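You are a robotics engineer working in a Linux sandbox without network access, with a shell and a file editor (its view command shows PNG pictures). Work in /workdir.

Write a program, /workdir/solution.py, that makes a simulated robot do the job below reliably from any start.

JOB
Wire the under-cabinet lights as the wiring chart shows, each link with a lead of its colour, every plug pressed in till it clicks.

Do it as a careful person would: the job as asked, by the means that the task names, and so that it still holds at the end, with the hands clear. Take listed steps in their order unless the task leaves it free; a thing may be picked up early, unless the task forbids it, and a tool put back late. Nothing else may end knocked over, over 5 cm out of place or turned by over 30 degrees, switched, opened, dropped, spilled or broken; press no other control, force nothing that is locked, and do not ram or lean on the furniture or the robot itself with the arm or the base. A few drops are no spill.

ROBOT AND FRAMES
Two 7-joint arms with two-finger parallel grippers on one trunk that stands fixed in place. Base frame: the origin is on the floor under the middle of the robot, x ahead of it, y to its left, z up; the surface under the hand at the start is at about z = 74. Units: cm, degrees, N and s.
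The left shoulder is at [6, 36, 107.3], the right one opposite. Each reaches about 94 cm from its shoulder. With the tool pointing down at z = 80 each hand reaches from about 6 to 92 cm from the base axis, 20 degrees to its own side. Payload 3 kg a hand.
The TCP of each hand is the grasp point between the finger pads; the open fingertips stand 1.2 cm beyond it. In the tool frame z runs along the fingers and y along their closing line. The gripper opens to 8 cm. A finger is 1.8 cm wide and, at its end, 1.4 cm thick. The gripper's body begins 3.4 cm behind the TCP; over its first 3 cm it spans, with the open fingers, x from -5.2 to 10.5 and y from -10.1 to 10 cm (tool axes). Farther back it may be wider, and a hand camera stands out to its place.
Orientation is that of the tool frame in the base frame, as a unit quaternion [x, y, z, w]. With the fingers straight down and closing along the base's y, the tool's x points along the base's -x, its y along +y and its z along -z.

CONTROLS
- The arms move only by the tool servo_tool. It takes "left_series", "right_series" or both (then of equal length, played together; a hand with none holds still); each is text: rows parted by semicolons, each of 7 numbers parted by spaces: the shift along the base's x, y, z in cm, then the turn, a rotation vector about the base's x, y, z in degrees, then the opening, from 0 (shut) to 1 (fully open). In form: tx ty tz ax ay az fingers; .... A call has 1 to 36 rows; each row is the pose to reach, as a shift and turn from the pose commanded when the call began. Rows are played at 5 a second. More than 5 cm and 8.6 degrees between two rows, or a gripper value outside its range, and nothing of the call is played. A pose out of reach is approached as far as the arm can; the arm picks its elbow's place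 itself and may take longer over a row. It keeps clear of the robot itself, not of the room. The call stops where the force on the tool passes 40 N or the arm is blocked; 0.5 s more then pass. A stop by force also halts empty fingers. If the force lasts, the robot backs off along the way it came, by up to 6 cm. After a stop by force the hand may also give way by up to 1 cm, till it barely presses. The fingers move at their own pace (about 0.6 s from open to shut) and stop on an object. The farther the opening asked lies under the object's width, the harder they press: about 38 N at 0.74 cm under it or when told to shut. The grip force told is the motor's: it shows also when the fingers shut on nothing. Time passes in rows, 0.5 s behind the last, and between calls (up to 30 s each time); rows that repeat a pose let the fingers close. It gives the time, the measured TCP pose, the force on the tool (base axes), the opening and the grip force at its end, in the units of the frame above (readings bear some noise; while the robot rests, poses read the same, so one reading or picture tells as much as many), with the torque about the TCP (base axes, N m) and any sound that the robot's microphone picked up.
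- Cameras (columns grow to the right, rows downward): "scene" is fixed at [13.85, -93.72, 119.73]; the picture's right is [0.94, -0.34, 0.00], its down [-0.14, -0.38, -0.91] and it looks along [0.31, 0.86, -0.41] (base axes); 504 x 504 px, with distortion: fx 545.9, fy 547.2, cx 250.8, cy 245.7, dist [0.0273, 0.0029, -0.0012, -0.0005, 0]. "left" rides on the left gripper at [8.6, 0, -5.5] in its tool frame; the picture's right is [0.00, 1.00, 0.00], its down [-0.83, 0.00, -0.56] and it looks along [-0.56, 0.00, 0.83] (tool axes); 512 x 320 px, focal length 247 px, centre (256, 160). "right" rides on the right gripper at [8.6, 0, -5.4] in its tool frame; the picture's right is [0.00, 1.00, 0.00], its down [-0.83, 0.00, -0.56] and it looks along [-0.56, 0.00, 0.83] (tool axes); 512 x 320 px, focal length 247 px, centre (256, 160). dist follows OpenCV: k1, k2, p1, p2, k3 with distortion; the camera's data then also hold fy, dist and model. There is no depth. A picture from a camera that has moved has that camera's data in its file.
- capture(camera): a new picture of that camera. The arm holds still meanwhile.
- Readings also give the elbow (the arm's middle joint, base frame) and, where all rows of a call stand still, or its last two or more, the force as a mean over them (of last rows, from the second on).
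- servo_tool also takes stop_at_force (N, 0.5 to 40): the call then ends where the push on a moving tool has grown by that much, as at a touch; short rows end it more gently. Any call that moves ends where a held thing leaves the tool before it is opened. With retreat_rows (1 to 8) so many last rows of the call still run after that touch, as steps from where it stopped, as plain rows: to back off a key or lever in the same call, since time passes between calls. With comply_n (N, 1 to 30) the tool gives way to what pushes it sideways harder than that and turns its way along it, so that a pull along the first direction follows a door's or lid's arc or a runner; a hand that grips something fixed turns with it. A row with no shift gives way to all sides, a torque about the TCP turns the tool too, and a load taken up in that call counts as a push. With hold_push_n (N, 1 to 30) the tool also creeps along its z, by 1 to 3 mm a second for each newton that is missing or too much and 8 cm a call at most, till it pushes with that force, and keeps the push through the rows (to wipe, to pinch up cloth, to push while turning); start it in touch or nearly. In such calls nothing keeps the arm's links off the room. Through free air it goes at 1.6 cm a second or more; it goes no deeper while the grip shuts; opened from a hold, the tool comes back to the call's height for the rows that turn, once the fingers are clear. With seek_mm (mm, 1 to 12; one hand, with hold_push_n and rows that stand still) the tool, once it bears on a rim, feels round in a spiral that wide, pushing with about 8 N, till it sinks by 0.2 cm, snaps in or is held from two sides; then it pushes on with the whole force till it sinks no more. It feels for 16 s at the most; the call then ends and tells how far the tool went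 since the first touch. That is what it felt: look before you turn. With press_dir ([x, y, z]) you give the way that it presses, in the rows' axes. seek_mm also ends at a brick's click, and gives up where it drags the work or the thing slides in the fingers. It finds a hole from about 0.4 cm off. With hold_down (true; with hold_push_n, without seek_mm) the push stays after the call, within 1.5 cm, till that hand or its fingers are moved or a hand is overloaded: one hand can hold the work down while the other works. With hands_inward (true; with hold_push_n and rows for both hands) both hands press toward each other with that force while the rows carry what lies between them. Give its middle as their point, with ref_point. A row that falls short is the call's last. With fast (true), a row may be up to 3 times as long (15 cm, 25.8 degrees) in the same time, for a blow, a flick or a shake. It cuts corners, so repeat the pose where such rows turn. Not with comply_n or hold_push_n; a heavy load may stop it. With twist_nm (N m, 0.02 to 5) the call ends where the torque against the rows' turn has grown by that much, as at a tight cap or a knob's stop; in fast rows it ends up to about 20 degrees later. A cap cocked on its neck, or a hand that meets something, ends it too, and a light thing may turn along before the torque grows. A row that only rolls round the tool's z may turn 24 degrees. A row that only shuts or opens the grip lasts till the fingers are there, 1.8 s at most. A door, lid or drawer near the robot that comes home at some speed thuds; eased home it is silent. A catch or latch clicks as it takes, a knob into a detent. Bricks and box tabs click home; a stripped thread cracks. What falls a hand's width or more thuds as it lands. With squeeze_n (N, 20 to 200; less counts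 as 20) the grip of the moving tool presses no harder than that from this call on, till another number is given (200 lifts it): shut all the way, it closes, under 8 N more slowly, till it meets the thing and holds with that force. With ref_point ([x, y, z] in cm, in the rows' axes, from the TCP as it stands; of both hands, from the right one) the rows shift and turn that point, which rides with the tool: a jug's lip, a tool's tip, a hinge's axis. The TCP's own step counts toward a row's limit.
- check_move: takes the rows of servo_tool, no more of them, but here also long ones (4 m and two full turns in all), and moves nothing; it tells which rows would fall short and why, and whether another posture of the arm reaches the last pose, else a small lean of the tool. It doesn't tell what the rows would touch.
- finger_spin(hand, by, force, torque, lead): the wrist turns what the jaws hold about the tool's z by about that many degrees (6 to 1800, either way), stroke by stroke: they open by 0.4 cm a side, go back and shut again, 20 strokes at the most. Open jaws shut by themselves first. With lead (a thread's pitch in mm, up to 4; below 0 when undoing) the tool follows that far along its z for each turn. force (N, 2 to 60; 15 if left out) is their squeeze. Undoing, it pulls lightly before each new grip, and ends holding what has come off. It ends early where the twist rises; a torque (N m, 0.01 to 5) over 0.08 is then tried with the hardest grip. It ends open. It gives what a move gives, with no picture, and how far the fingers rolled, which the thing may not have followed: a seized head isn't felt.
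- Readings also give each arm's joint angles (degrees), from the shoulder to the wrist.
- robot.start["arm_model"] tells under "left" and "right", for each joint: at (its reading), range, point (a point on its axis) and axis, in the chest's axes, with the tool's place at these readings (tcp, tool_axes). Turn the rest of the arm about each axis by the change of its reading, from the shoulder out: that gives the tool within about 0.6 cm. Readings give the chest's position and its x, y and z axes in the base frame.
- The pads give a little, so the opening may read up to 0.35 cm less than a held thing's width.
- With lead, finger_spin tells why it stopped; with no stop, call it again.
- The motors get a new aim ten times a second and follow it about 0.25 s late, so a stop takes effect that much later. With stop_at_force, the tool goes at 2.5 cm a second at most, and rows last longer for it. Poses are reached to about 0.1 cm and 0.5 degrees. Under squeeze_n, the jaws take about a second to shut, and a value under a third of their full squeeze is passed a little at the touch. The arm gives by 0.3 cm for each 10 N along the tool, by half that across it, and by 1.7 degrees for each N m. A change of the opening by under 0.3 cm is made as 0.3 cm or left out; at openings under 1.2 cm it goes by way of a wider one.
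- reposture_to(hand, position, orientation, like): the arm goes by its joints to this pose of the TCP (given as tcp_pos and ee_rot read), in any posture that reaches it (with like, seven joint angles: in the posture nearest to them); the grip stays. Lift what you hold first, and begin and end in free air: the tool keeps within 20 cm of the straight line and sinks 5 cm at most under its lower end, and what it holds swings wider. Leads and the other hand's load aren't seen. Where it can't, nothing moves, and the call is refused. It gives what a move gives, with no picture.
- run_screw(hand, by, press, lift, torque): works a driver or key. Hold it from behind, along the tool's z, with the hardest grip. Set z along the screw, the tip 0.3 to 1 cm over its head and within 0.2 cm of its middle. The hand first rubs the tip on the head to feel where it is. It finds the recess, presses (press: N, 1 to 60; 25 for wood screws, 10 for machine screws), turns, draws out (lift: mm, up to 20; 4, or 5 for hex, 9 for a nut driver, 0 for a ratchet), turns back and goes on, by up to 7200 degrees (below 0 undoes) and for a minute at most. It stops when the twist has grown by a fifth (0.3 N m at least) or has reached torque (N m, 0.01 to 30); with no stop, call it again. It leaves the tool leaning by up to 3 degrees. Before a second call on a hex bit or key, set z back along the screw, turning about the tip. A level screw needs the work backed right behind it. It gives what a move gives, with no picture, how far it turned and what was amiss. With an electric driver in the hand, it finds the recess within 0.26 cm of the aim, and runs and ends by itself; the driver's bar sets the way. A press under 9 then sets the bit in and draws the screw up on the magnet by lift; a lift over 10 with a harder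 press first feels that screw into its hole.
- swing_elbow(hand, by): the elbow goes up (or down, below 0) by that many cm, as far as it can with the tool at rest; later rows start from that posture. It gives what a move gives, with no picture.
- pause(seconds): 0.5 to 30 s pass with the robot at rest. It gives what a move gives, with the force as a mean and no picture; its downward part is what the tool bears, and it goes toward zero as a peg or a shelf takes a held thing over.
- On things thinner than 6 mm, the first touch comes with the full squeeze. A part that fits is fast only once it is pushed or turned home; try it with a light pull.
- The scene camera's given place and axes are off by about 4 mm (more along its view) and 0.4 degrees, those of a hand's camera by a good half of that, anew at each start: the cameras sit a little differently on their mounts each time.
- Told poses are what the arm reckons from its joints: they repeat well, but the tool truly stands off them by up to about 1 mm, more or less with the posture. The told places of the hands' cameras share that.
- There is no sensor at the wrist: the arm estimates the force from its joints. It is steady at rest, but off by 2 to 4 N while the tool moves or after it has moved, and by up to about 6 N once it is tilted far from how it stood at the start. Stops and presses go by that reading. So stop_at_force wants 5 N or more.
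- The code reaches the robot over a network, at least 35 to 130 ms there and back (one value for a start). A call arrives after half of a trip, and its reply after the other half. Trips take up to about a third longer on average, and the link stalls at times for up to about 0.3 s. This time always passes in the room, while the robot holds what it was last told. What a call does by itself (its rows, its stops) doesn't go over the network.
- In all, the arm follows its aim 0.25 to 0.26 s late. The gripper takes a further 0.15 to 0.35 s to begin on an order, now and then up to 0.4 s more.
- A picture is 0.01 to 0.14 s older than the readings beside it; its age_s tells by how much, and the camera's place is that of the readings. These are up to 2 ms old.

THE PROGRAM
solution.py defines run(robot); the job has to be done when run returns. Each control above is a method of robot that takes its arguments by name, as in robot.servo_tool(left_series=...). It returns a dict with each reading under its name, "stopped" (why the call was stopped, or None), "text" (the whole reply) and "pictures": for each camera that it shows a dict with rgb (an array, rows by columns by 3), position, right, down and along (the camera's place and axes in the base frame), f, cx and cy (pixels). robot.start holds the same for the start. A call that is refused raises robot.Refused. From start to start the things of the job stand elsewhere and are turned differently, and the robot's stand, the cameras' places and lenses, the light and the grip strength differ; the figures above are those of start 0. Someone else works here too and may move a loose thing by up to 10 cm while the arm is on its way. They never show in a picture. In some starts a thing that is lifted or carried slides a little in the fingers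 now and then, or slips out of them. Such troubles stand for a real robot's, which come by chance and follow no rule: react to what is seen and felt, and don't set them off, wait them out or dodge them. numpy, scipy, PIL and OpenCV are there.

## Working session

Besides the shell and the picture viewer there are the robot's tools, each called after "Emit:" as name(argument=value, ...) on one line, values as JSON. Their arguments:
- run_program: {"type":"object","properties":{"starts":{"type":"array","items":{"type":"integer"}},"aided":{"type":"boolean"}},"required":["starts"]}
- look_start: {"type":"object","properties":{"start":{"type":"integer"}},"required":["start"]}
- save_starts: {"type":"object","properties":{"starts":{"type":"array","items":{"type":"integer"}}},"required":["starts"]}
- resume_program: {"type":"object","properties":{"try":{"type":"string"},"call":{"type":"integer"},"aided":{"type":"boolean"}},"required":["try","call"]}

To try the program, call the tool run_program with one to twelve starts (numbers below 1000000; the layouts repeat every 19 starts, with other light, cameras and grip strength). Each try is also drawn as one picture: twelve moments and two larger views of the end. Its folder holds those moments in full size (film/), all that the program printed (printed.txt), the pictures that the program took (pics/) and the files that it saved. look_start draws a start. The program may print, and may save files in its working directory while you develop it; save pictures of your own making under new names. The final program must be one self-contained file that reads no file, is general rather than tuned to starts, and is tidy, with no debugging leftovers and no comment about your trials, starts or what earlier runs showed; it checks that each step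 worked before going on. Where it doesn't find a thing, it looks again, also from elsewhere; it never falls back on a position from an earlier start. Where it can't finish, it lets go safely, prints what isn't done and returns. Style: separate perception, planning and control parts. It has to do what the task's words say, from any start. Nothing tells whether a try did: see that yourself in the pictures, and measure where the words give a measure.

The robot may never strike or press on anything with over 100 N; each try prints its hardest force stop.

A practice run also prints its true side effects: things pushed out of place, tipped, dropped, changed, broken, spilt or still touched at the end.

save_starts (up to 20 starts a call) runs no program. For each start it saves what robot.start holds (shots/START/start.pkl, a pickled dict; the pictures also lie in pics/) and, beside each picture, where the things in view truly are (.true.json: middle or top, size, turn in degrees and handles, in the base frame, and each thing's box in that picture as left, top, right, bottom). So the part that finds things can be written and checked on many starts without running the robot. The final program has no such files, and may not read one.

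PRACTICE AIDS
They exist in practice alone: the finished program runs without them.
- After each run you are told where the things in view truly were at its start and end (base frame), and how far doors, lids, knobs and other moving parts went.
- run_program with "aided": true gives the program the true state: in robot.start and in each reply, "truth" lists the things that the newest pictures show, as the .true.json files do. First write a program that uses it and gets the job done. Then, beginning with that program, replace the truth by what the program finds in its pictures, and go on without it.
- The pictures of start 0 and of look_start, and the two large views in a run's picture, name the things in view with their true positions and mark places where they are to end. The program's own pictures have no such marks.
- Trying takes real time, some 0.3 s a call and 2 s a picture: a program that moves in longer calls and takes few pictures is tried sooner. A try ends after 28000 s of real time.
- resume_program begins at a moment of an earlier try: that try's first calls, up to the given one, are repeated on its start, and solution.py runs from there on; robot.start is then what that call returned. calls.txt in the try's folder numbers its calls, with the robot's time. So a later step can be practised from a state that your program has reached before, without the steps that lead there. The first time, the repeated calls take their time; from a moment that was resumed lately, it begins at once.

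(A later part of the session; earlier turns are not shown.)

```bash
cd /workdir && cat dev/p4_job.py
```

```text
# ======================================================================================================
# The job
# ======================================================================================================

def note(*words):
    pass


class Wiring:
    """Finds the board and the leads, and plugs one lead after the other in."""

    STEPS, PATIENCE = 60, 12        # at most so many steps in all, and so many in vain for one plug

    def __init__(self, robot):
        self.rig = Rig(robot)
        self.planner = Planner(self.rig.arms)
        self.board = None
        self.loose = []             # plugs last seen lying on the table
        self.survey_due = False     # whether they may have been moved since
        self.seated = {}            # socket -> plug
        self.failures = dict.fromkeys(COLOURS, 0)       # steps since a plug of each colour last went in
        self.parked = set()
        self.inspection_due = False

    # ------------------------------------------------------------------------------------ getting about

    def obstacles(self, without=(), cords=()):
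        def kept(plug):
            return all(plug.gap(other) > 1.2 for other in without)

        pairs = [(self.seated[a], self.seated[b]) for _, a, b in LINKS if {a, b} <= set(self.seated)]
        loose = list(filter(kept, self.loose))
        return Obstacles(self.board, filter(kept, self.seated.values()), loose,
                         [cord_between(*pair) for pair in pairs + pair_up(loose)] + list(cords))

    def rise(self, hand):
        """Up to where the arm may swing freely; where the straight way is barred, toward the hand's own side."""
        for share in (0.0, 0.4, 0.8):
            pose = self.rig.pose(hand)
            pose[:2, 3] += share * ([48.0, 15.0 * SIDE[hand]] - pose[:2, 3])
            if pose[2, 3] < GATE_Z - 3:
                self.rig.follow(hand, [at_height(pose, max(pose[2, 3], LOOSE_CARRY_Z)), gate_over(pose)])
            if self.rig.pose(hand)[2, 3] > LOOSE_CARRY_Z - 1:
                return
        raise Setback(f"the {hand} hand cannot rise")

    def park(self, hand):
        if hand not in self.parked:
            self.rise(hand)
            place = make_pose([32.0, 62.0 * SIDE[hand], GATE_Z + 6], turn("z", 45 * SIDE[hand]) @ DOWN)
            self.rig.reposture(hand, place, [-45.0, -25.0, 0.0, 140.0, 0.0, 60.0, 0.0])
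            self.parked.add(hand)

    def enter(self, entry, path, obstacles):
        """Bring a hand to its gate, with the other one out of the way. Tells whether it can follow a path from there."""
        rig, hand = self.rig, entry.hand
        self.park(HANDS[1 - HANDS.index(hand)])
        self.rise(hand)
        self.parked.discard(hand)
        try:
            rig.reposture(hand, entry.gate, entry.joints, halvings=1)
        except Setback:
            return False
        rig.opening[hand] = FULL_WIDTH
        return self.planner.can_follow(hand, rig.joints(hand), [entry.gate, *path], obstacles) and rig.in_reach(hand, path)

    def look(self, poses, hands=HANDS):
        """Pictures from those of the viewpoints that are in reach."""
        obstacles, views = self.obstacles(), []
        for entry in self.planner.tours(sorted(hands, key=self.parked.__contains__), poses, obstacles):
            if self.enter(entry, poses, obstacles):
                for pose in poses:
                    self.rig.go(entry.hand, [pose])
                    views.append(self.rig.view(entry.hand))
                return views
        half = len(poses) // 2
        return self.look(poses[:half], hands) + self.look(poses[half:], hands) if half else []

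    # ------------------------------------------------------------------------------------ finding things

    def locate_board(self):
        """Find the board, fit it to its sockets with both hands' cameras, and note the leads before it."""
        overviews = []
        for attempt, y in enumerate((0.0, -20.0, 20.0, -8.0, 8.0)):
            self.park("left")
            self.rise("right")
            self.parked.discard("right")
            self.rig.reposture("right", make_pose([42.0, y, GATE_Z], turn("y", -10) @ DOWN), [35, 10, 0, 125, 0, 60, 35])
            overviews.append(self.rig.view("right"))
            self.board = find_board(overviews)
            if self.board:
                self.planner.variety = 0.5 * attempt
                views = [view for hand in HANDS[::-1] for view in
                         self.look(self.socket_viewpoints(SIDE[hand]) + self.table_viewpoints(SIDE[hand]), [hand])]
                self.board = refine_board(self.board, views, self.rig.mounts)
            if self.board:
                return self.note_loose(views)
        raise Setback("the board and its sockets are not to be seen")

    def socket_viewpoints(self, side):
        middle, end = (4.0, 15.0) if side > 0 else (-14.0, -27.0)
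        at, nearer = self.board.point, self.planner.chance(1)[0]
        return [viewpoint(at((7, middle, 4)), -35 * side, 60 + 5 * nearer, 22 - nearer),
                viewpoint(at((8, middle + 4 * side, 4)), 0, 80, 23 - nearer),
                viewpoint(at((7, end, 4)), 35 * side, 62 + 5 * nearer, 21 - nearer)]

    def table_viewpoints(self, side):
        shift = self.planner.chance(2) * [3, -4]
        return [viewpoint(self.board.point((-14 + shift[0], (y + shift[1]) * side, 0)), 0, elevation, 34)
                for y, elevation in ((33, 82), (11, 70))]

    def board_viewpoints(self, side):
        return [viewpoint(self.board.point((5, y * side, 5)), azimuth * side, elevation, 27)
                for y, azimuth, elevation in ((27, 25, 42), (20, -25, 50), (3, 20, 38))]

    def note_loose(self, views, around=None):
        """Note the plugs that lie on the worktop, or on the part of it around a place."""
        low, high = to_outer(self.board.pose, standing_box(WORKTOP))
        if around is not None:
            low, high = np.maximum(low, around - 11), np.minimum(high, around + 11)
        if (high - low)[:2].min() > 2:
            found = [plug for colour in COLOURS for plug in find_plugs(views, self.board, colour, low, high, True)]
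            self.loose = distinct([plug for plug in found if plug.score > 0.68]
                                  + [plug for plug in self.loose if box_distance(plug.centre, low, high) > 0])
        note("loose", [(p.colour, p.centre[:2].round(1).tolist(), round(float(p.score), 2)) for p in self.loose])

    def survey(self):
        views = [view for side in (-1, 1) for view in self.look(self.table_viewpoints(side))]
        self.note_loose(views)
        self.survey_due = False
        return views

    def free_plugs(self, views, colour, low, high):
        """The plugs of a colour within a box, in any pose, that are not in a socket."""
        obstacles = self.obstacles()

        def free(plug):
            return obstacles.distance(plug.centre[None], obstacles.boxes)[0] > 0.15 and all(
                np.linalg.norm((plug.centre - other.centre) / [1.3, 1.3, 4.0]) > 1 for other in self.seated.values())

        low = np.r_[low[:2], self.board.place[2] + 0.4]
        plugs = [plug for plug in find_plugs(views, self.board, colour, low, high, False) if plug.score > 0.62 and free(plug)]
        plugs = distinct([refine_plug(views, self.board, plug, False) for plug in plugs[:8]])
        note("free", [(to_inner(self.board.pose, [p.centre])[0].round(1).tolist(), p.axis.round(2).tolist(), round(p.roll), round(p.score, 2)) for p in plugs if p.score > 0.5])
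        return [plug for plug in plugs if credit(plug) > 0.67 and free(plug)]

    def look_around(self, colour, target, lift):
        """The free plugs of a colour around a place, and the pictures that show them."""
        bearing, views = self.planner.variety * self.planner.random.uniform(-10, 10), []
        for angles in (((-50, 52), (0, 45), (50, 52), (0, 80)), ((-75, 68), (0, 92), (75, 68), (0, 110))):
            if len(views) < 3:
                views += self.look([viewpoint(target, azimuth + bearing, elevation, 18 + elevation / 10 + lift)
                                    for azimuth, elevation in angles])
        if len(views) < 2:
            return [], views
        self.note_loose(views, target)
        return self.free_plugs(views, colour, target - [14, 16, 0], target + [14, 16, 8]), views

    def leads_unplugged(self, colour):
        return sum(link[0] == colour and not self.taken(link) for link in LINKS)

    def resting_leads(self, colour):
        """The loose leads of a colour, each with the number of others that lie on it."""
        leads = pair_up(self.loose)
        return [(lead, sum(covers(other, lead) for other in leads)) for lead in leads if lead[0].colour == colour]

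    def find_tethered(self, colour, socket):
        """The free plug of the lead whose other plug sits in this socket, or None, and pictures that show it."""
        seated, alone = self.seated[socket], not self.leads_unplugged(colour)
        for offset, lift in (((-6.0, 0.0, -2.5), 0.0), ((2.0, 0.0, 0.0), 4.0)):
            plugs, views = self.look_around(colour, self.board.point(np.add(SOCKETS[socket], offset)), lift)
            for plug in sorted(plugs, key=credit, reverse=True):
                if alone and plug.gap(seated) < CORD_LENGTH or hangs_on(views, self.board, plug, seated):
                    return plug, views
        return None, []

    def find_stray(self, colour, views, known):
        """Up to two plugs of a lead that does not lie as leads at rest do, and pictures that show them."""
        def stray(plugs):
            return [plug for plug in plugs if all(plug.gap(other) > 1.2 for other in known)]

        views = views + [view for side in (-1, 1) for view in self.look(self.board_viewpoints(side))]
        low, high = to_outer(self.board.pose, [(WORKTOP[0], WORKTOP[2], 0), (CHART_FOOT + 3, WORKTOP[3], 10)])
        lying = [plug for plug in self.loose if plug.colour == colour]
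        for guess in distinct(stray(self.free_plugs(views, colour, low, high) + lying))[:4]:
            plugs, views = self.look_around(colour, guess.centre, 4.0 * (guess.centre[0] > self.board.place[0]))
            if stray(plugs):
                return sorted(stray(plugs), key=guess.gap)[:2], views
        return [], []

    def find_loose(self, colour, socket):
        """Plugs of an unplugged lead, each facing the way its cord bends, and pictures of them. A stray comes first."""
        random = self.planner.random.random
        views = self.survey() if self.survey_due or not self.resting_leads(colour) else []
        leads = self.resting_leads(colour)
        doubted = views and self.planner.variety * random() > 0.8
        if not leads or doubted or views and len(leads) < self.leads_unplugged(colour) and random() < 0.7:
            plugs, views = self.find_stray(colour, views, [] if doubted else [plug for lead, _ in leads for plug in lead])
            cords = [trace_cord(views, self.board, plug) for plug in plugs]
            if plugs:
                return [plug.facing(cord[15] - cord[4]) for plug, cord in zip(plugs, cords)], views
        if not leads:
            raise Setback(f"no loose {colour} lead is to be seen")
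        costs = [np.linalg.norm((lead[0].centre + lead[1].centre) / 2 - self.board.socket(socket)) / 30 + 2 * covered
                 for lead, covered in leads]
        (one, other), _ = leads[np.argmin(costs + 2 * self.planner.chance(len(leads)))]
        return [one.facing(other.centre - one.centre), other.facing(one.centre - other.centre)], []

    def inspect(self):
        """Look at the sockets, and forget the plugs that are not in them."""
        views = [view for side in (-1, 1) for view in self.look(self.board_viewpoints(side))]
        self.inspection_due = False
        self.seated = {socket: plug for socket, plug in self.seated.items() if not is_missing(views, self.board, plug)}
        note("inspect", len(views), list(self.seated))

    # ------------------------------------------------------------------------------------ handling a plug

    def approach(self, transfers):
        """Bring a hand over its plug, in the best way that the arm can follow. Gives that way, or None."""
        obstacles = self.obstacles()
        for transfer in cheapest_first(transfers)[:8]:
            if self.enter(transfer.entry, [transfer.hover, transfer.frame @ transfer.grip, *transfer.carry], obstacles):
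                note("transfer", transfer.entry.hand, round(transfer.entry.cost, 2), "slant", round(np.degrees(np.arctan2(-transfer.grip[0, 2], transfer.grip[2, 2]))), "offset", transfer.grip[0, 3], "droll", round(float(np.degrees(np.arccos(np.clip(transfer.frame[:3, 1] @ transfer.plug.frame()[:3, 1], -1, 1))))), "grasp z", transfer.hover[:3, 2].round(2), "end z", transfer.carry[-1][:3, 2].round(2), len(transfers), "goal y", transfer.goal.frame()[:3, 1].round(2))
                self.rig.go(transfer.entry.hand, [transfer.hover])
                return transfer
        return None

    def aim(self, transfer, views):
        """The plug's frame after a last look from the hand that is to take it."""
        plug, newest = transfer.plug, self.rig.view(transfer.entry.hand)
        seen = refine_plug(views + [newest], self.board, plug, plug.lying)
        score, seen_from = plug_scores([newest], self.board, seen.colour, seen.centre, seen.axis)
        note("hover", seen.centre - plug.centre, seen.axis - plug.axis, round(seen.score, 2), round(float(score), 2), round(float(seen_from), 2))
        note_truth(seen)
        if score < 0.45 and (seen_from > 0.6 or not views):
            raise Setback("the plug is no longer where it was")
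        closing = unit(transfer.frame[:3, 1] - seen.axis * (transfer.frame[:3, 1] @ seen.axis))
        return make_pose(seen.at(0), np.c_[np.cross(closing, seen.axis), closing, seen.axis])

    def grasp(self, hand, frame, grip):
        """Shut the fingers on what lies in this frame."""
        rig, tool = self.rig, frame @ grip
        rig.opening[hand] = APPROACH_WIDTH
        rig.go(hand, [backed_off(frame, tool, distance) for distance in (6.0, 3.0)], step=2.0)
        rig.follow(hand, [tool], step=0.5, stop_at_force=8)
        if pose_gap(rig.pose(hand), tool)[0] > 0.6:
            raise Setback("something is in the fingers' way")
        rig.set_fingers(hand, 0.0)

    def check_hold(self, hand):
        if not self.rig.holds_plug(hand):
            raise Setback("the fingers hold no plug")

    def find_socket(self, hand, over, inward):
        """Feel for the socket under the held plug, and push the plug into it."""
        rig, width, snaps = self.rig, self.rig.width(hand), self.rig.sounds.count("snap")
        for offset in (0.0, -0.7, 0.7):
            if offset:
                rig.go(hand, [at_height(rig.pose(hand), over[2, 3]), shifted(over, offset * inward)], step=1.0)
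            sank = rig.seek(hand)
            note("seek", offset, (rig.pose(hand)[:3, 3] - over[:3, 3]).round(2), "turned", pose_gap(rig.pose(hand), over)[1].round(1), "w", rig.width(hand), sank, rig.sounds.count("snap") > snaps)
            if rig.sounds.count("snap") > snaps:
                return
            if abs(rig.width(hand) - width) > 0.2:
                raise Setback("the plug has slipped in the fingers")
            if sank:
                return
        raise Setback("the plug does not find its socket")

    def press_home(self, hand, grip):
        """Press the held plug in till it clicks. One that stops short stands in its socket, and is gripped anew."""
        rig, over, snaps = self.rig, self.rig.pose(hand), self.rig.sounds.count("snap")
        inward = -np.sign(grip[0, 3]) * (over @ np.linalg.inv(grip))[:3, 0]
        self.find_socket(hand, over, inward)
        for deeper in (0.15, 0.35, 0.0):
            if rig.sounds.count("snap") == snaps:
                anew = shifted(over, deeper * inward - (OVER_SOCKET + 0.25) * UP)
                rig.set_fingers(hand, RELEASE_WIDTH)
                rig.go(hand, [anew], step=0.4, angle=2.0)
                rig.set_fingers(hand, 0.0)
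                self.check_hold(hand)
                rig.follow(hand, [shifted(anew, -3.4 * UP)], step=0.12, stop_at_force=34)
                note("regrip", deeper, (rig.pose(hand)[:3, 3] - over[:3, 3]).round(2), rig.readings[hand + "_wrist_torque"], rig.sounds.count("snap") > snaps)
        if rig.sounds.count("snap") == snaps:
            raise Setback("the plug does not go home")

    def put_back(self, hand, way):
        """Carry a held plug back along the way that it came."""
        way = subdivide([way[0], *way], 1.0, 6.0)
        distance, angle = pose_gap(self.rig.pose(hand), np.array(way))
        back = way[np.argmin(distance + angle / 10)::-1]
        if len(back) < 3 or not self.rig.follow(hand, back[:-2], step=2.5):
            self.rig.follow(hand, back[-2:], step=0.5, stop_at_force=8)

    def let_go(self, hand, grip):
        rig = self.rig
        rig.set_fingers(hand, max(RELEASE_WIDTH, rig.width(hand) + 0.6))
        pose = rig.pose(hand)
        frame = pose @ np.linalg.inv(grip)
        rig.follow(hand, [backed_off(frame, pose, 2.0), backed_off(frame, pose, 6.0)], step=1.5, stop_at_force=12)
        self.rise(hand)

    def plug_in(self, transfer, frame, socket):
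        """Take the plug in this frame to a socket and press it in. If that fails, it is put back. The hand ends clear."""
        rig, hand, way = self.rig, transfer.entry.hand, []
        try:
            self.grasp(hand, frame, transfer.grip)
            self.check_hold(hand)
            way = [rig.pose(hand), shifted(rig.pose(hand), 2.0 * UP), *transfer.carry[1:]]
            rig.go(hand, way[1:2], step=0.4)
            self.check_hold(hand)
            self.loose = [plug for plug in self.loose if plug.gap(transfer.plug) > 1.2]
            self.seated.pop(socket, None)
            rig.go(hand, way[2:], step=2.5)
            self.check_hold(hand)
            dev_view(self.rig, hand)
            self.press_home(hand, transfer.grip)
            self.seated[socket] = transfer.goal
        except Setback:
            if way and rig.holds_plug(hand):
                self.put_back(hand, way)
            raise
        finally:
            self.let_go(hand, transfer.grip)

    # ------------------------------------------------------------------------------------ mending a bad lie

    def lay_out(self, plug):
        """Lift a loose lead by its cord and draw it out in free room before the board."""
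        self.survey_due = True
        _, views = self.look_around(plug.colour, plug.at(RELIEF_END + 4) * [1, 1, 0] + plug.centre[2] * UP, 3.0)
        cord = trace_cord(views, self.board, plug)
        note("LAY OUT", to_inner(self.board.pose, cord[::4]).round(1).tolist())
        own = [other for other in self.loose if other.colour == plug.colour and other.gap(plug) < 8]
        obstacles = self.obstacles(own)
        transfer = self.approach(self.planner.lay_downs(plug, cord, obstacles))
        if not transfer:
            raise Setback("no way is found to take the lead")
        hand = transfer.entry.hand
        try:
            self.grasp(hand, shifted(transfer.frame, -0.4 * UP), transfer.grip)
            self.rig.go(hand, transfer.carry, step=2.0)
        finally:
            self.let_go(hand, transfer.grip)

    def reseat(self, socket, free):
        """Pull a lead's only seated plug, lift the lead and plug it in again, so that its free plug lands anew."""
        seated, self.inspection_due = self.seated[socket], True
        if free:
            seated = seated.facing(unit((free.centre - seated.centre) * [1, 1, 0]) + 0.5 * seated.frame()[:3, 1])
        free = free or Plug(seated.colour, seated.centre + 7 * seated.frame()[:3, 1] - 4 * UP, seated.axis)
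        note("RESEAT", seated.frame()[:3, 1].round(2))
        transfer = self.approach(self.planner.transfers(
            seated, socket, self.obstacles([seated, free], [tether(seated, free)[4:]]), self.obstacles([seated, free]), False))
        if not transfer:
            raise Setback("no way is found to take the lead")
        self.plug_in(transfer, transfer.frame, socket)
        self.loose = [plug for plug in self.loose if plug.gap(free) > 1.2]

    # ------------------------------------------------------------------------------------ the links

    def taken(self, link):
        return [socket for socket in link[1:] if socket in self.seated]

    def open_links(self):
        return [link for link in LINKS if len(self.taken(link)) < 2]

    def begin_link(self, colour, socket):
        """Bring a plug of an unplugged lead into a socket, or else lay that lead out where this can be done."""
        plugs, views = self.find_loose(colour, socket)
        transfer = self.failures[colour] % 4 != 3 and self.approach(
            [transfer for plug in plugs for transfer in
             self.planner.transfers(plug, socket, self.obstacles([plug]), self.obstacles(plugs), False)])
        if transfer:
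            self.plug_in(transfer, self.aim(transfer, views), socket)
            self.loose = [plug for plug in self.loose if all(plug.gap(taken) > 1.2 for taken in plugs)]
        else:
            self.lay_out(plugs[0])

    def finish_link(self, colour, taken, empty):
        """Bring the free plug of a half-done link into its socket, or else let it land where this can be done."""
        plug, views = self.find_tethered(colour, taken)
        plug and note_truth(plug)
        transfer = plug and self.failures[colour] % 4 != 3 and self.approach(self.planner.transfers(
            plug, empty, self.obstacles([plug], [tether(self.seated[taken], plug)]), self.obstacles([plug]), True))
        if transfer:
            self.plug_in(transfer, self.aim(transfer, views), empty)
        else:
            self.reseat(taken, plug)

    def next_link(self):
        """The link to work on. A half-done one comes first, so that the plugs of like leads are not mixed up."""
        def urgency(link):
            covered = min((covered for _, covered in self.resting_leads(link[0])), default=1)
            return 2 * self.failures[link[0]] // self.PATIENCE, not self.taken(link), covered

        return min((link for link in self.open_links() if self.failures[link[0]] < self.PATIENCE), key=urgency, default=None)

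    def advance(self, link):
        """Do the next step of a link. Each failure varies the next plan more."""
        colour, taken, before, pops = link[0], self.taken(link), len(self.seated), self.rig.sounds.count("pop")
        self.planner.variety = min(0.4 * self.failures[colour], 2.0)
        note("=====", link, self.failures[colour])
        try:
            if taken:
                self.finish_link(colour, taken[0], link[2] if taken[0] == link[1] else link[1])
            else:
                self.begin_link(colour, link[1])
        except Setback as setback:
            self.survey_due = True
            note("SETBACK", setback)
            dev_scene(self.rig)
        self.inspection_due |= self.rig.sounds.count("pop") > pops
        self.failures[colour] = 0 if len(self.seated) > before else self.failures[colour] + 1

    def work(self):
        try:
            self.locate_board()
            for _ in range(self.STEPS):
                if self.inspection_due or not self.next_link():
                    self.inspect()
                if not self.next_link():
                    break
                self.advance(self.next_link())
        except Setback as setback:
            print(setback)
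        for hand in HANDS:
            try:
                self.park(hand)
            except Setback as setback:
                print(setback)
        for colour, first, second in self.open_links():
            print(f"Not done: the {colour} link between {first} and {second}.")


def run(robot):
    Wiring(robot).work()
```

```bash
cd /workdir && cat dev/p1_percept.py
```

```text
# ======================================================================================================
# Perception
# ======================================================================================================

def ramp(values, low, high):
    return np.clip((values - low) / (high - low), 0.0, 1.0)


WOOD = np.array([0.19, 0.28])       # the table's redness and yellowness in neutral light


class View:
    """A picture of a hand's camera. `mount` corrects the camera's place (cm) and axes (degrees)."""

    def __init__(self, picture, hand, tool_pose, width, mount):
        self.hand, self.mount, self.tool_pose, self.width = hand, mount, tool_pose, width
        self.told_origin = np.array(picture["position"], float)
        self.told_axes = np.array([picture["right"], picture["down"], picture["along"]], float).T
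        self.focal, self.centre = picture["f"], np.array([picture["cx"], picture["cy"]])
        self.rgb = np.asarray(picture["rgb"])
        self.shape = self.rgb.shape[:2]
        self.free = ~self.cover([to_outer(tool_pose, box_corners(*box)) for box in finger_boxes(width)], 11)
        self.features = self._features()
        self.maps = {}

    def _features(self):
        """Brightness, redness and yellowness as logarithms, each less that of the wooden table."""
        log = np.log(cv2.GaussianBlur(self.rgb.astype(np.float32), (0, 0), 0.6) + 10)
        features = np.dstack([log.mean(2), log[..., 0] - log[..., 1], log[..., 1] - log[..., 2]])
        samples = features[self.free][::7]
        wood = np.r_[np.median(samples[:, 0]), WOOD]
        for reach in (0.12, 0.07, 0.05):
            near = samples[np.linalg.norm(samples[:, 1:] - wood[1:], axis=1) < reach]
            wood = np.median(near, axis=0) if len(near) > 200 else wood
        return (features - wood).astype(np.float32)

    def camera(self, mount=None):
        mount = self.mount if mount is None else mount
        axes = self.told_axes @ Rotation.from_rotvec(mount[3:], degrees=True).as_matrix()
        return self.told_origin + self.told_axes @ mount[:3], axes

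    def project(self, points, camera=None):
        """Pixel indices (column, row) of points, and their depths."""
        origin, axes = camera or self.camera()
        local = (np.asarray(points) - origin) @ axes
        depth = np.maximum(local[..., 2], 0.5)
        return self.centre - 0.5 + self.focal * local[..., :2] / depth[..., None], depth

    def cover(self, solids, margin):
        """The pixels that convex solids, given by their corners, cover."""
        mask = np.zeros(self.shape, np.uint8)
        for corners in solids:
            pixels, depth = self.project(corners)
            if depth.max() > 0.5:
                cv2.fillConvexPoly(mask, cv2.convexHull(np.round(pixels).astype(np.int32)), 1)
        return cv2.dilate(mask, np.ones((margin, margin), np.uint8)) > 0

    def sample(self, image, points, usable=None):
        """Values of an image at points, and whether each could be seen."""
        pixels, _ = self.project(points)
        column, row = np.round(pixels[..., 0]).astype(int), np.round(pixels[..., 1]).astype(int)
        inside = (column >= 0) & (column < self.shape[1]) & (row >= 0) & (row < self.shape[0])
        column, row = np.where(inside, column, 0), np.where(inside, row, 0)
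        return image[row, column], inside & (self.free if usable is None else usable)[row, column]

    def colour_map(self, colour, board):
        """How much each pixel looks like a lead of this colour, and the pixels where that tells something."""
        if colour not in self.maps:
            light, red, yellow = np.moveaxis(self.features, 2, 0)
            grey = -self.features[..., 1:] @ WOOD / (WOOD @ WOOD)
            neutral = ramp(-grey, -2.2, -1.7) * ramp(-red, -0.1, 0.0)
            likeness = {
                "red": ramp(red, 0.15, 0.55) * ramp(-yellow, -0.25, -0.05),
                "blue": ramp(grey, 1.15, 2.7),
                "white": ramp(grey, 0.25, 0.75) * neutral * ramp(light, -0.25, 0.1),
                "black": neutral * np.maximum(ramp(grey, 0.2, 0.7) * ramp(-light, -0.2, 0.1), ramp(-light, 0.6, 1.0)),
            }[colour]
            alike = {"white": ("light", "mixed"), "black": ("dark", "mixed")}.get(colour, ())
            solids = [to_outer(board.pose, box_corners((box[0], box[2], PLATE[4]), (box[1], box[3], box[4])))
                      for box, shade in DEVICES if shade in alike]
            self.maps[colour] = likeness.astype(np.float32), self.free & ~self.cover(solids, 5)
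        return self.maps[colour]


# ---------------------------------------------------------------------------------------- the board

def board_pattern():
    """Points of the board with the weights that their brightness and yellowness get in a match."""
    points, weights = [], []
    for (x0, x1, y0, y1, top), shade in DEVICES[:-1]:
        if shade != "mixed":
            for x, y in itertools.product((x0 + 0.7, x1 - 0.7), np.linspace(y0 + 0.6, y1 - 0.6, 6)):
                points.append((x, y, top))
                weights.append((1.0 if shade == "light" else -2.5, -1.0))
    for y in np.linspace(-39, 39, 30):
        points += [(0.4, y, PLATE[4]), (8.7, y, PLATE[4]), (-1.2, y, 0.0)]
        weights += [(0.0, 2.0), (0.0, 1.0), (0.0, -1.0)]
    for x, y in itertools.product((2.0, 4.0), (23.6, 10.0, -11.3, -25.1, 39.0, -38.5)):
        points.append((x, y, PLATE[4]))
        weights.append((0.0, 3.0))
    return np.array(points), np.array(weights)


def find_board(views):
    """The board's rough pose, by matching its pattern of light, dark and orange parts; None if not seen."""
    cell, pad = 0.4, 115
    points, weights = board_pattern()
    xs, ys = np.arange(30, 85, cell), np.arange(-40, 40, cell)
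    wide = np.meshgrid(xs[0] + cell * np.arange(-pad, len(xs) + pad),
                       ys[0] + cell * np.arange(-pad, len(ys) + pad), indexing="ij")
    layers = {}
    for height in np.unique(points[:, 2]):
        grid = np.dstack([*wide, np.full_like(wide[0], TABLE_Z + height)])
        total, count = 0.0, 0.0
        for view in views:
            values, seen = view.sample(view.features[..., ::2], grid)
            total, count = total + np.clip(values, -0.6, 0.6) * seen[..., None], count + seen[..., None]
        layers[height] = total / np.maximum(count, 1)
    best = (0.0, None)
    for yaw in np.arange(-20, 20.1, 0.8):
        match = np.zeros((len(xs), len(ys)))
        cells = pad + np.round(points @ turn("z", yaw).T / cell).astype(int)
        for (i, j, _), height, weight in zip(cells, points[:, 2], weights):
            match += layers[height][i:i + len(xs), j:j + len(ys)] @ weight
        i, j = np.unravel_index(match.argmax(), match.shape)
        best = max(best, (match[i, j], (xs[i], ys[j], TABLE_Z, yaw)), key=lambda item: item[0])
    return Board(*best[1]) if best[0] > 0.12 * np.abs(weights).sum() else None


HOLE_CELL = 0.05
HOLE_GRID = np.dstack([*np.mgrid[-70:71, -70:71] * HOLE_CELL, np.zeros((141, 141))])


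def hole_map(view, guess):
    """How much each point of a level grid around a guessed socket looks like its dark hole; None if not in view."""
    pixels, depth = view.project(guess + HOLE_GRID)
    if depth[70, 70] > 42 or not view.sample(view.free, guess + HOLE_GRID[55:86:5, 55:86:5])[1].all():
        return None
    pixels = pixels.astype(np.float32)
    patch = cv2.remap(np.exp(view.features[..., 0]), pixels[..., 0], pixels[..., 1], cv2.INTER_CUBIC,
                      borderMode=cv2.BORDER_REPLICATE)
    surround = cv2.morphologyEx(patch, cv2.MORPH_CLOSE, cv2.getStructuringElement(cv2.MORPH_ELLIPSE, (25, 25)))
    return cv2.GaussianBlur(1 - patch / surround, (0, 0), 3.0)


def find_hole(view, guess, reach):
    """The pixel of a socket's hole near a guessed point, or None."""
    dark, distance = hole_map(view, guess), np.linalg.norm(HOLE_GRID, axis=2)
    if dark is None:
        return None
    peak = np.unravel_index(np.where(distance < reach, dark, -1).argmax(), dark.shape)
    if dark[peak] < 0.2 or distance[peak] > reach - 2 * HOLE_CELL:
        return None
    mass = np.maximum(dark - 0.6 * dark[peak], 0) * (np.linalg.norm(HOLE_GRID - HOLE_GRID[peak], axis=2) < 0.5)
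    return view.project(guess + np.tensordot(mass, HOLE_GRID, 2) / mass.sum())[0]


def align_board(board, views):
    """The pose near a rough one at which all sockets together best meet dark holes; print beside them does not."""
    maps = {name: [hole_map(view, board.socket(name)) for view in views] for name in PLAIN_SOCKETS}
    maps = {name: cv2.GaussianBlur(np.mean([dark for dark in darks if dark is not None] or [HOLE_GRID[..., 2]], axis=0),
                                   (0, 0), 2.0) for name, darks in maps.items()}
    best = (-1.0, board)
    for yaw in np.arange(-3.5, 3.6, 0.25):
        turned = Board(*board.place + [0, 0, 0, yaw])
        match = sum(ndimage.shift(dark, (board.socket(name) - turned.socket(name))[:2] / HOLE_CELL, order=0)
                    for name, dark in maps.items())
        peak = np.unravel_index(match.argmax(), match.shape)
        best = max(best, (match[peak], Board(*turned.place + np.r_[HOLE_GRID[peak], 0])), key=lambda item: item[0])
    return best[1]


def refine_board(board, views, mounts):
    """Fit the board's pose and the cameras' mounts to the holes seen. None, where they do not bear the fit out."""
    spread = np.array([5, 5, 0.03, 5] + 2 * [0.15, 0.15, 0.15, 0.2, 0.2, 0.2])
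    prior = np.r_[board.place[:2], TABLE_Z, board.place[3], np.zeros(12)]
    for mount in mounts.values():
        mount[:] = 0.0
    board = align_board(board, views)
    for reach in (0.8, 0.6):
        holes = [(view, name, find_hole(view, board.socket(name), reach)) for view in views for name in PLAIN_SOCKETS]
        holes = [hole for hole in holes if hole[2] is not None]
        if len(holes) < 8:
            return None

        def misfit(values):
            trial, mount = Board(*values[:4]), dict(zip(HANDS, values[4:].reshape(2, 6)))
            return np.array([view.project(trial.socket(name), view.camera(mount[view.hand]))[0] - pixel
                             for view, name, pixel in holes]) / 0.8

        fit = least_squares(lambda values: np.r_[misfit(values).ravel(), (values - prior) / spread],
                            np.r_[board.place, mounts["left"], mounts["right"]], loss="soft_l1", x_scale=spread)
        board = Board(*fit.x[:4])
        mounts["left"][:], mounts["right"][:] = fit.x[4:].reshape(2, 6)
    agreeing = [name for (_, name, _), error in zip(holes, misfit(fit.x)) if np.linalg.norm(error) < 2.5]
    in_view = sum(hole_map(view, board.socket(name)) is not None for view in views for name in PLAIN_SOCKETS)
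    note("board", board.place, len(agreeing), in_view, mounts)
    return board if len(set(agreeing)) >= 6 and len(agreeing) > 0.7 * in_view else None


# ---------------------------------------------------------------------------------------- the plugs

# Probes around a plug's outline: (back from the tip, sideways), in groups with a weight each.
PROBES = (
    (0.75, [(back, side) for back in (1.4, 2.3, 3.2) for side in (-0.4, 0.0, 0.4)]),
    (0.25, [(back, 0.0) for back in (4.0, 4.5, 5.0, 5.5)]),
    (-0.45, [(back, side) for back in (1.5, 2.3, 3.1) for side in (-1.2, 1.2)]),
    (-0.30, [(0.3, -0.6), (0.3, 0.6), (-0.5, 0.0), (-0.9, 0.0)]),
    (-0.25, [(back, side) for back in (4.6, 5.2) for side in (-0.75, 0.75)]),
)


def plug_scores(views, board, colour, centres, axes):
    """How well plugs at these poses agree with the pictures, up to 1, and from how many views they are seen."""
    total, count = 0.0, 0.0
    for view in views:
        likeness, usable = view.colour_map(colour, board)
        sideways = unit(np.cross(axes, centres - view.camera()[0]))
        score, share = 0.0, None
        for weight, probes in PROBES:
            back, side = np.array(probes).T[..., None]
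            points = centres[..., None, :] + (BODY_MIDDLE - back) * axes[..., None, :] + side * sideways[..., None, :]
            values, seen = view.sample(likeness, points, usable)
            score = score + weight * ((values * seen).sum(-1) + 0.02) / (seen.sum(-1) + 0.06)
            share = seen.mean(-1) ** 2 if share is None else share
        total, count = total + score * share, count + share
    return total / np.maximum(count, 0.8), count


def ring(radius, back):
    angles = np.arange(8) * np.pi / 4
    return np.c_[radius * np.cos(angles), radius * np.sin(angles), np.full(8, -back)]


# A plug's parts in its own frame: the corners of a convex core, and how far the part stands out around it.
BODY_PART = (box_corners((-0.45, -0.45, -BODY_END + 0.2), (0.45, 0.45, -PIN_END - 0.2)), BODY_HALF - 0.45)
RELIEF_PART = (np.r_[ring(0.42, BODY_END), ring(0.27, RELIEF_END)], 0.0)
PIN_PART = (np.array([(0.0, 0.0, -0.25), (0.0, 0.0, -PIN_END)]), 0.3)


def outline_distance(view, camera, pixels, frame, part):
    """Signed distance (pixels) from the outline of a plug's part."""
    corners, depth = view.project(to_outer(frame, part[0]), camera)
    corners = corners[cv2.convexHull(corners.astype(np.float32), returnPoints=False)[:, 0]]
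    edges, offsets = np.roll(corners, -1, axis=0) - corners, pixels[:, None] - corners
    share = np.clip((offsets * edges).sum(-1) / np.maximum((edges ** 2).sum(-1), 1e-9), 0, 1)
    distance = np.sqrt(((offsets - share[..., None] * edges) ** 2).sum(-1).min(1))
    inside = (edges[:, 0] * offsets[..., 1] - edges[:, 1] * offsets[..., 0] > 0).all(1)
    return np.where(inside, -distance, distance) - part[1] * view.focal / depth.mean()


def coloured_distance(view, camera, pixels, frame):
    return np.minimum(*(outline_distance(view, camera, pixels, frame, part) for part in (BODY_PART, RELIEF_PART)))


def outline_patch(view, board, colour, frame, band):
    """The telling pixels within a band (cm) of a plug's outline, with their likeness to its colour."""
    likeness, usable = view.colour_map(colour, board)
    (middle, end), depth = view.project(to_outer(frame, [(0, 0, -BODY_MIDDLE), (0, 0, -RELIEF_END + 0.3)]))
    scale, camera = view.focal / depth[0], view.camera()
    span = np.arange(-int(3.2 * scale), int(3.2 * scale) + 1, 1 + int(scale // 18))
    pixels = np.dstack(np.meshgrid(span + int(middle[0]), span + int(middle[1]))).reshape(-1, 2)
    pixels = pixels[((pixels >= 0) & (pixels < view.shape[::-1])).all(1)]
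    distance = coloured_distance(view, camera, pixels, frame)
    on_pin = (outline_distance(view, camera, pixels, frame, PIN_PART) < 0.1 * scale) & (distance > -0.1 * scale)
    on_cord = (pixels - end) @ (end - middle) > 0
    pixels = pixels[(np.abs(distance) < band * scale) & ~on_pin & ~on_cord & usable[pixels[:, 1], pixels[:, 0]]]
    return view, camera, pixels, likeness[pixels[:, 1], pixels[:, 0]]


def refine_plug(views, board, plug, lying):
    """Fit a plug's outline to the pictures; a lying plug is kept flat on the table."""
    if lying:
        plug = plug.with_pose(np.r_[plug.centre[:2], board.place[2] + BODY_HALF], unit(plug.axis * [1, 1, 0]), 0.0)
    free = np.array([1, 1, not lying, not lying, 1, not lying])
    spread = np.array([1.5, 1.5, 1.5, 0.6, 0.6, 2.0, 0.15])

    def moved(values):
        moves = values[:6] * free
        axis = unit(plug.axis + moves[3:5] @ np.array(across(plug.axis)))
        return plug.with_pose(plug.centre + moves[:3], axis, np.degrees(moves[5]))

    def misfit(values):
        frame = moved(values).frame()
        return np.concatenate([values / spread] + [
            0.5 - 0.5 * np.tanh((coloured_distance(view, camera, pixels, frame) - values[6]) / softness) - likeness
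            for view, camera, pixels, likeness in patches])

    for band, softness in ((0.8, 2.5), (0.5, 1.5), (0.35, 1.2)):
        patches = [outline_patch(view, board, plug.colour, plug.frame(), band) for view in views]
        patches = [patch for patch in patches if len(patch[2]) > 30]
        if not patches:
            return Plug(plug.colour, plug.centre, plug.axis, score=0.0)
        starts = [np.array([0, 0, 0, 0, 0, roll, 0]) + 1e-3 for roll in np.radians([0, -15, 15, -30, 30, 45])]
        start = min(starts, key=lambda values: (misfit(values) ** 2).sum())
        plug = moved(least_squares(misfit, start, x_scale=0.1 * spread, max_nfev=10, ftol=1e-3).x)
    plug.score = float(plug_scores(views, board, plug.colour, plug.centre, plug.axis)[0])
    return plug


def sphere_directions(count):
    k = np.arange(count) + 0.5
    height, angle = 1 - 2 * k / count, k * np.pi * (3 - np.sqrt(5))
    return np.c_[np.sqrt(1 - height ** 2)[:, None] * np.c_[np.cos(angle), np.sin(angle)], height]


def find_plugs(views, board, colour, low, high, lying):
    """The plugs of a colour within a box, best first. With `lying`, only those flat on the table."""
    cell = 0.3
    heights = [board.place[2] + BODY_HALF] if lying else np.arange(low[2], high[2], cell)
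    grid = np.stack(np.meshgrid(np.arange(low[0], high[0], cell), np.arange(low[1], high[1], cell), heights,
                                indexing="ij"), -1).astype(np.float32)
    total, count = 0.0, 0.0
    for view in views:
        likeness, usable = view.colour_map(colour, board)
        scale = view.focal / np.linalg.norm(view.camera()[0] - (np.add(low, high) / 2))
        blobs = cv2.GaussianBlur(likeness, (0, 0), 0.36 * scale) - 0.6 * cv2.GaussianBlur(likeness, (0, 0), 1.5 * scale)
        values, seen = view.sample(blobs, grid, usable)
        total, count = total + values * seen, count + seen
    least_views = 1 if lying else 2
    thickness = total / np.maximum(count, 1) * (count >= least_views) + 0.01 * count
    peaks = (thickness == ndimage.maximum_filter(thickness, 5)) & (thickness > 0.4)
    if lying:
        angles = np.radians(np.arange(0, 360, 10))
        axes = np.c_[np.cos(angles), np.sin(angles), np.zeros_like(angles)]
    else:
        axes = sphere_directions(300)
    guesses = []
    for peak in grid[peaks][np.argsort(-thickness[peaks])[:60]]:
        centres = peak + np.multiply.outer([-0.8, -0.4, 0.0, 0.4, 0.8], axes)
        scores, _ = plug_scores(views, board, colour, centres, np.broadcast_to(axes, centres.shape))
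        i, j = np.unravel_index(scores.argmax(), scores.shape)
        guesses.append(Plug(colour, centres[i, j], axes[j], score=scores[i, j]))
    plugs, random = [], np.random.default_rng(0)
    level = np.array([1, 1, not lying])
    for plug in sorted(guesses, key=lambda plug: -plug.score)[:24]:
        for spread in (0.3, 0.15):
            centres = plug.centre + np.r_[[np.zeros(3)], random.normal(0, spread, (200, 3)) * level]
            axes = unit(plug.axis + np.r_[[np.zeros(3)], random.normal(0, 0.4 * spread, (200, 3)) * level])
            scores, seen_from = plug_scores(views, board, colour, centres, axes)
            best = np.argsort(-scores)[:6]
            plug = Plug(colour, centres[best].mean(0), unit(axes[best].mean(0)), score=scores[best].mean())
        if plug.score > 0.55 and seen_from[best[0]] > least_views - 0.6:
            plugs.append(plug)
    return distinct(plugs)


def distinct(plugs):
    """The plugs, best first, without those that take up the room of a better one."""
    kept = []
    for plug in sorted(plugs, key=lambda plug: -plug.score):
        if all(np.linalg.norm(plug.centre - other.at([1.5, 2.3, 3.3, 4.5]), axis=1).min() > 1.1 for other in kept):
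            kept.append(plug)
    return kept


def trace_cord(views, board, plug):
    """Points 1 cm apart along the cord that leaves a plug: the smooth run that best agrees with the pictures."""
    maps = [(view, *view.colour_map(plug.colour, board)) for view in views]
    maps = [(view, cv2.GaussianBlur(likeness, (0, 0), 1.3) - 0.7 * cv2.GaussianBlur(likeness, (0, 0), 9.0), usable)
            for view, likeness, usable in maps]
    bends = np.concatenate([np.zeros((1, 2)), ring(0.15, 0)[:, :2], ring(0.32, 0)[:, :2], ring(0.55, 0)[:, :2]])
    runs, headings, scores = plug.at([RELIEF_END])[None], -plug.axis[None], np.zeros(1)
    for _ in range(20):
        headings = unit(headings[:, None] + bends @ np.stack(across(headings), 1)).reshape(-1, 3)
        runs = np.repeat(runs, len(bends), axis=0)
        headings[:, 2] = np.maximum(headings[:, 2], board.place[2] + CORD_RADIUS - runs[:, -1, 2])
        headings = unit(headings)
        points = runs[:, -1] + headings
        values, seen = np.array([view.sample(ridges, points, usable) for view, ridges, usable in maps]).swapaxes(0, 1)
        scores = ((scores[:, None] - 0.5 * (bends ** 2).sum(1)).ravel() - 0.01 * (points[:, 2] - board.place[2])
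                  + (values * seen).sum(0) / (seen.sum(0) + 0.5))
        order = np.argsort(-scores)[:6000]
        _, firsts = np.unique(np.round(np.c_[points, headings][order] / 0.3), axis=0, return_index=True)
        kept = order[np.sort(firsts)[:600]]
        runs, headings, scores = np.concatenate([runs, points[:, None]], 1)[kept], headings[kept], scores[kept]
    return runs[0]


def is_missing(views, board, plug):
    """Whether the pictures show that a plug is not at its place."""
    values = []
    for view in views:
        likeness, usable = view.colour_map(plug.colour, board)
        sideways = unit(np.cross(plug.axis, plug.centre - view.camera()[0]))
        points = plug.at(np.arange(1.6, RELIEF_END, 0.3))[:, None] + np.multiply.outer([-0.25, 0.0, 0.25], sideways)
        samples, seen = view.sample(likeness, points, usable)
        values += list(samples.max(1)[seen.all(1)])
    return len(values) >= 5 and np.mean(values) < 0.55


def credit(plug):
    """How far a plug that was found is to be believed; high in the air it is more likely a bend of a cord."""
    return plug.score - 0.02 * (plug.centre[2] - TABLE_Z)


def hangs_on(views, board, plug, seated):
    """Whether a plug belongs to a seated one: its cord rises toward that one, or is seen to run there."""
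    top = seated.at(RELIEF_END)
    return (plug.axis[2] < -0.2 and np.linalg.norm(plug.at(RELIEF_END + 8) - top) < 15
            or plug.score > 0.8 and np.linalg.norm(trace_cord(views, board, plug) - top, axis=1).min() < 5.5)


def oddness(one, other):
    """How unlike the two ends of a lead at rest, side by side and parallel, two plugs are."""
    return (abs(one.gap(other) - PLUG_SPACING) + abs((other.centre - one.centre) @ one.axis)
            + 4 * np.linalg.norm(other.axis - one.axis))


def pair_up(plugs):
    """The pairs of plugs that look like the two ends of one lead."""
    pairs = [pair for pair in itertools.combinations(plugs, 2) if pair[0].colour == pair[1].colour]
    leads = []
    for pair in sorted(pairs, key=lambda pair: oddness(*pair) - 6 * (pair[0].score + pair[1].score)):
        if oddness(*pair) < 6 and not any(plug in lead for lead in leads for plug in pair):
            leads.append(pair)
    return leads
```

```bash
cd /workdir && cat dev/build.py dev/resume.py tmp/e30.py dev/hook.py dev/rec.py dev/tr.py dev/vv.py; ls runs
```

```text
import sys,glob
s=''.join(open(f).read() for f in sorted(glob.glob('/workdir/dev/p[0-9]_*.py')))
if 'final' not in sys.argv:
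    s+='\n'+open('/workdir/dev/rec.py').read()+open('/workdir/dev/hook.py').read()
    for a in sys.argv[1:]: s+='\n'+(open(a).read() if a.endswith('.py') else a)+'\n'
open('/workdir/solution.py','w').write(s); compile(s,'solution.py','exec'); print(len(s.split('\n')),'lines')
def restore(robot,run,seated=()):
    s=_pk.load(open('/workdir/shots/0/start.pkl','rb'))
    for k in s:
        if k not in robot.start and k!='truth': robot.start[k]=s[k]
    w=Wiring(robot); line=[l for l in open(f'/workdir/runs/{run}/trace.txt') if l.startswith('board [')][-1]
    w.board=Board(*map(float,re.search(r'board \[(.*?)\]',line)[1].split()))
    for h in HANDS: w.rig.mounts[h][:]=eval(re.search(h+r"': array\((\[.*?\])",line)[1])
    for col,sock,roll in seated: w.seated[sock]=w.board.seated_plug(col,sock).rolled(roll)
    for h in HANDS:
        if abs(w.rig.pose(h)[1,3])>58: w.parked.add(h)
    return w
def carry_on(robot,run,seated,steps=60):
    w=restore(robot,run)
    for col,sock,y in seated: w.seated[sock]=w.board.seated_plug(col,sock).facing(np.array([y[0],y[1],0.]),1.0)
    w.survey_due=True; w.locate_board=lambda:None; w.STEPS=steps
    return w
def _run(robot):
    w=carry_on(robot,RUN,SEATED,STEPS); w.failures['white']=FAIL; w.work()
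_run=run
def run(robot):
    global note,note_truth,dev_view,dev_scene
    np.set_printoptions(precision=2,suppress=True,linewidth=250)
    rec=Rec(robot); note=rec.note
    def note_truth(p):
        T=[t for t in (rec.truth or []) if 'plug' in t['name']]
        if T:
            t=min(T,key=lambda t:np.linalg.norm(p.at(2.4)-t['centre']))
            note('truth',t['name'],t['centre'],'yaw',t.get('yaw'),'tilt',t.get('tilt'),'| err',p.at(2.4)-t['centre'],'mine az %.0f tilt %.0f'%(np.degrees(np.arctan2(p.axis[1],p.axis[0])),np.degrees(np.arccos(-p.axis[2]))))
    def dev_view(rig,h): rig.view(h)
    def dev_scene(rig): rig.call('capture',camera='scene')
    try: _run(rec)
    except Exception:
        import traceback; note(traceback.format_exc()); print(traceback.format_exc()[-600:])
    finally: rec.save()
# ---- development recorder (never part of the final program)
import pickle as _pk, time as _tm
class Rec:
    def __init__(s,robot):
        s._r=robot; s.start=robot.start; s.Refused=robot.Refused; s.log=[]; s.f=open('trace.txt','w'); s.t0=_tm.time(); s.truth=robot.start.get('truth'); s.n=0; s.st={k:v for k,v in robot.start.items() if k not in('pictures','text','arm_model')}
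    def note(s,*a): print(*a,file=s.f,flush=True)
    def __getattr__(s,name):
        fn=getattr(s._r,name)
        def call(**kw):
            short={k:(('%d rows'%(v.count(';')+1)) if k.endswith('_series') else (np.round(v,1).tolist() if isinstance(v,list) else v)) for k,v in kw.items()}
            try: o=fn(**kw)
            except s.Refused as e:
                s.note('  REFUSED',name,short,e); raise
            s.n+=1; s.st.update({k:v for k,v in o.items() if k not in('pictures','text','truth')})
            h=kw.get('hand') or kw.get('camera') or ('left' if 'left_series' in kw else 'right')
            if o.get('truth'): s.truth=o['truth']
            extra=[l for l in o['text'].split('\n') if l.startswith(('heard','the ')) or name=='check_move']
            if name=='check_move': s.note('  %d'%s.n,name,short,o['text'][:300].replace('\n',' | '))
            elif name=='capture': s.note('  %d'%s.n,name,h,'#%d'%len(s.log))
            else: s.note('  %d'%s.n,name,short,'t=%.0f/%.0f'%(o['time_s'],_tm.time()-s.t0),o.get(h+'_tcp_pos'),'w',o.get(h+'_gripper_width'),'F',o.get(h+'_contact_force'),'q',np.round(o.get(h+'_joint angles',[0])).astype(int).tolist(),'STOP '+o['stopped'] if o.get('stopped') else '',*extra)
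            if o.get('truth') and name!='check_move':
                R=Rotation.from_quat(s.st[h+'_ee_rot']).as_matrix() if h!='scene' else None
                for t in o['truth']:
                    if R is not None and 'plug' in t['name'] and np.linalg.norm(np.array(t['centre'])-s.st[h+'_tcp_pos'])<5:
                        e=(np.array(t['centre'])-s.st[h+'_tcp_pos'])@R; ti,ya=np.radians([t.get('tilt',0),t.get('yaw',0)+90])
                        a=np.array([np.sin(ti)*np.cos(ya),np.sin(ti)*np.sin(ya),-np.cos(ti)])@R
                        s.note('    near',t['centre'],'yaw',t.get('yaw'),'tilt',t.get('tilt'),'in tool',e.round(2))
            if name=='capture':
                p=dict(o['pictures'][kw['camera']]); 
                s.log.append((str(s.n),kw['camera'],p,dict(s.st,truth=o.get('truth'))))
            return o
        return call
    def save(s):
        for e in s.log:
            if not isinstance(e[2]['rgb'],bytes): e[2]['rgb']=cv2.imencode('.png',np.asarray(e[2]['rgb']))[1].tobytes()
        _pk.dump(s.log,open('log.pkl','wb'))
import sys,re
# compact trace: python dev/tr.py RUN [from_call] [to_call]
lo=int(sys.argv[2]) if len(sys.argv)>2 else 0; hi=int(sys.argv[3]) if len(sys.argv)>3 else 1e9
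n=0; cap=None; prev=''
for l in open(f'/workdir/runs/{sys.argv[1]}/trace.txt'):
    l=l.rstrip(); m=re.match(r'  (\d+) ',l)
    if m: n=int(m.group(1))
    c=re.search(r'capture \w+ #(\d+)',l)
    if c: cap=c.group(1)
    if lo<=n<=hi:
        if not m:
            if not l.startswith(('inspect','loose')) or 'all' in sys.argv: print(f'[{n} #{cap}]',l[:230])
        elif "stop_at_force': 8" in prev and "4 rows'}" in l: print(f'[{n}] closed w',re.search(r' w (\S+)',l).group(1))
        elif ('STOP' in l and 'seek_mm' not in l) or 'leant' in l or 'pop' in l or 'thud' in l or 'fall short' in l: print(f'[{n}]',re.sub(r'; the commanded.*?one','',l[l.find('STOP') if 'STOP' in l else l.find('}'):])[:170])
    prev=l
exec(open('/workdir/dev/load.py').read())
L=loadlog(sys.argv[1]); idx=[i for i in eval(sys.argv[2]) if i<len(L)]; sc=float(sys.argv[4]) if len(sys.argv)>4 else 1
ims=[]
for i in idx:
    im=L[i][2]['rgb'][:,:,::-1]
    im=np.ascontiguousarray(im if L[i][1]=='scene' else im[::-1,::-1]); im=cv2.resize(im,None,fx=sc,fy=sc,interpolation=cv2.INTER_AREA if sc<1 else cv2.INTER_CUBIC)
    cv2.putText(im,f'#{i} {L[i][1][0]} c{L[i][0]}',(4,im.shape[0]-6),0,0.5,(0,255,255),1); ims.append(im)
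cv2.imwrite('/workdir/tmp/v.png',mont(ims,int(sys.argv[3]) if len(sys.argv)>3 else 4)); print(len(L))
002_start0
003_start0
004_start0
005_start0
006_start0
007_start0
007_start1
007_start2
007_start3
007_start4
007_start5
007_start6
007_start7
007_start8
007_start9
008_start0
009_start0
010_start19
010_start20
010_start22
010_start23
010_start25
010_start29
011_start30
011_start31
011_start32
011_start33
011_start34
011_start35
011_start36
011_start37
012_start36
013_start36
014_start36
015_start50
015_start51
015_start52
015_start53
015_start54
015_start55
015_start56
015_start57
015_start58
015_start59
015_start60
015_start61
016_start60
017_start53
018_start53
019_start57
020_start53
021_start76
021_start79
021_start80
021_start81
021_start83
021_start84
021_start85
021_start86
021_start90
021_start91
021_start92
021_start93
022_start79
023_start79
024_start79
025_start79
026_start79
027_start79
028_start100
028_start101
028_start102
028_start103
028_start104
028_start105
028_start110
028_start95
028_start96
028_start97
028_start98
028_start99
029_start104
```

```bash
cd /workdir && tail -5 solution.py; ls runs/029_start104; python dev/tr.py 029_start104 | tail -40
```

```text
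def _run(robot):
    w=carry_on(robot,RUN,SEATED,STEPS); w.failures['white']=FAIL; w.work()


RUN='028_start104';SEATED=[('white','hub 2',(-.77,-.64)),('white','range IN',(0,1)),('white','hub 1',(-.87,-.5))];STEPS=6;FAIL=2
calls.txt
film
film.png
log.pkl
printed.txt
solution.py
trace.txt
[1 #None]     near [53.8, 11.8, 80.0] yaw 89.0 tilt 4 in tool [0.06 0.02 1.19]
[1 #None]     near [53.9, 7.6, 79.8] yaw -1.0 tilt 0 in tool [ 0.1  -4.18  1.44]
[2 #None]     near [53.8, 11.8, 80.2] yaw 89.0 tilt 4 in tool [0.01 0.03 1.24]
[2 #None]     near [53.9, 7.6, 79.8] yaw -1.0 tilt 0 in tool [ 0.18 -4.17  1.62]
```

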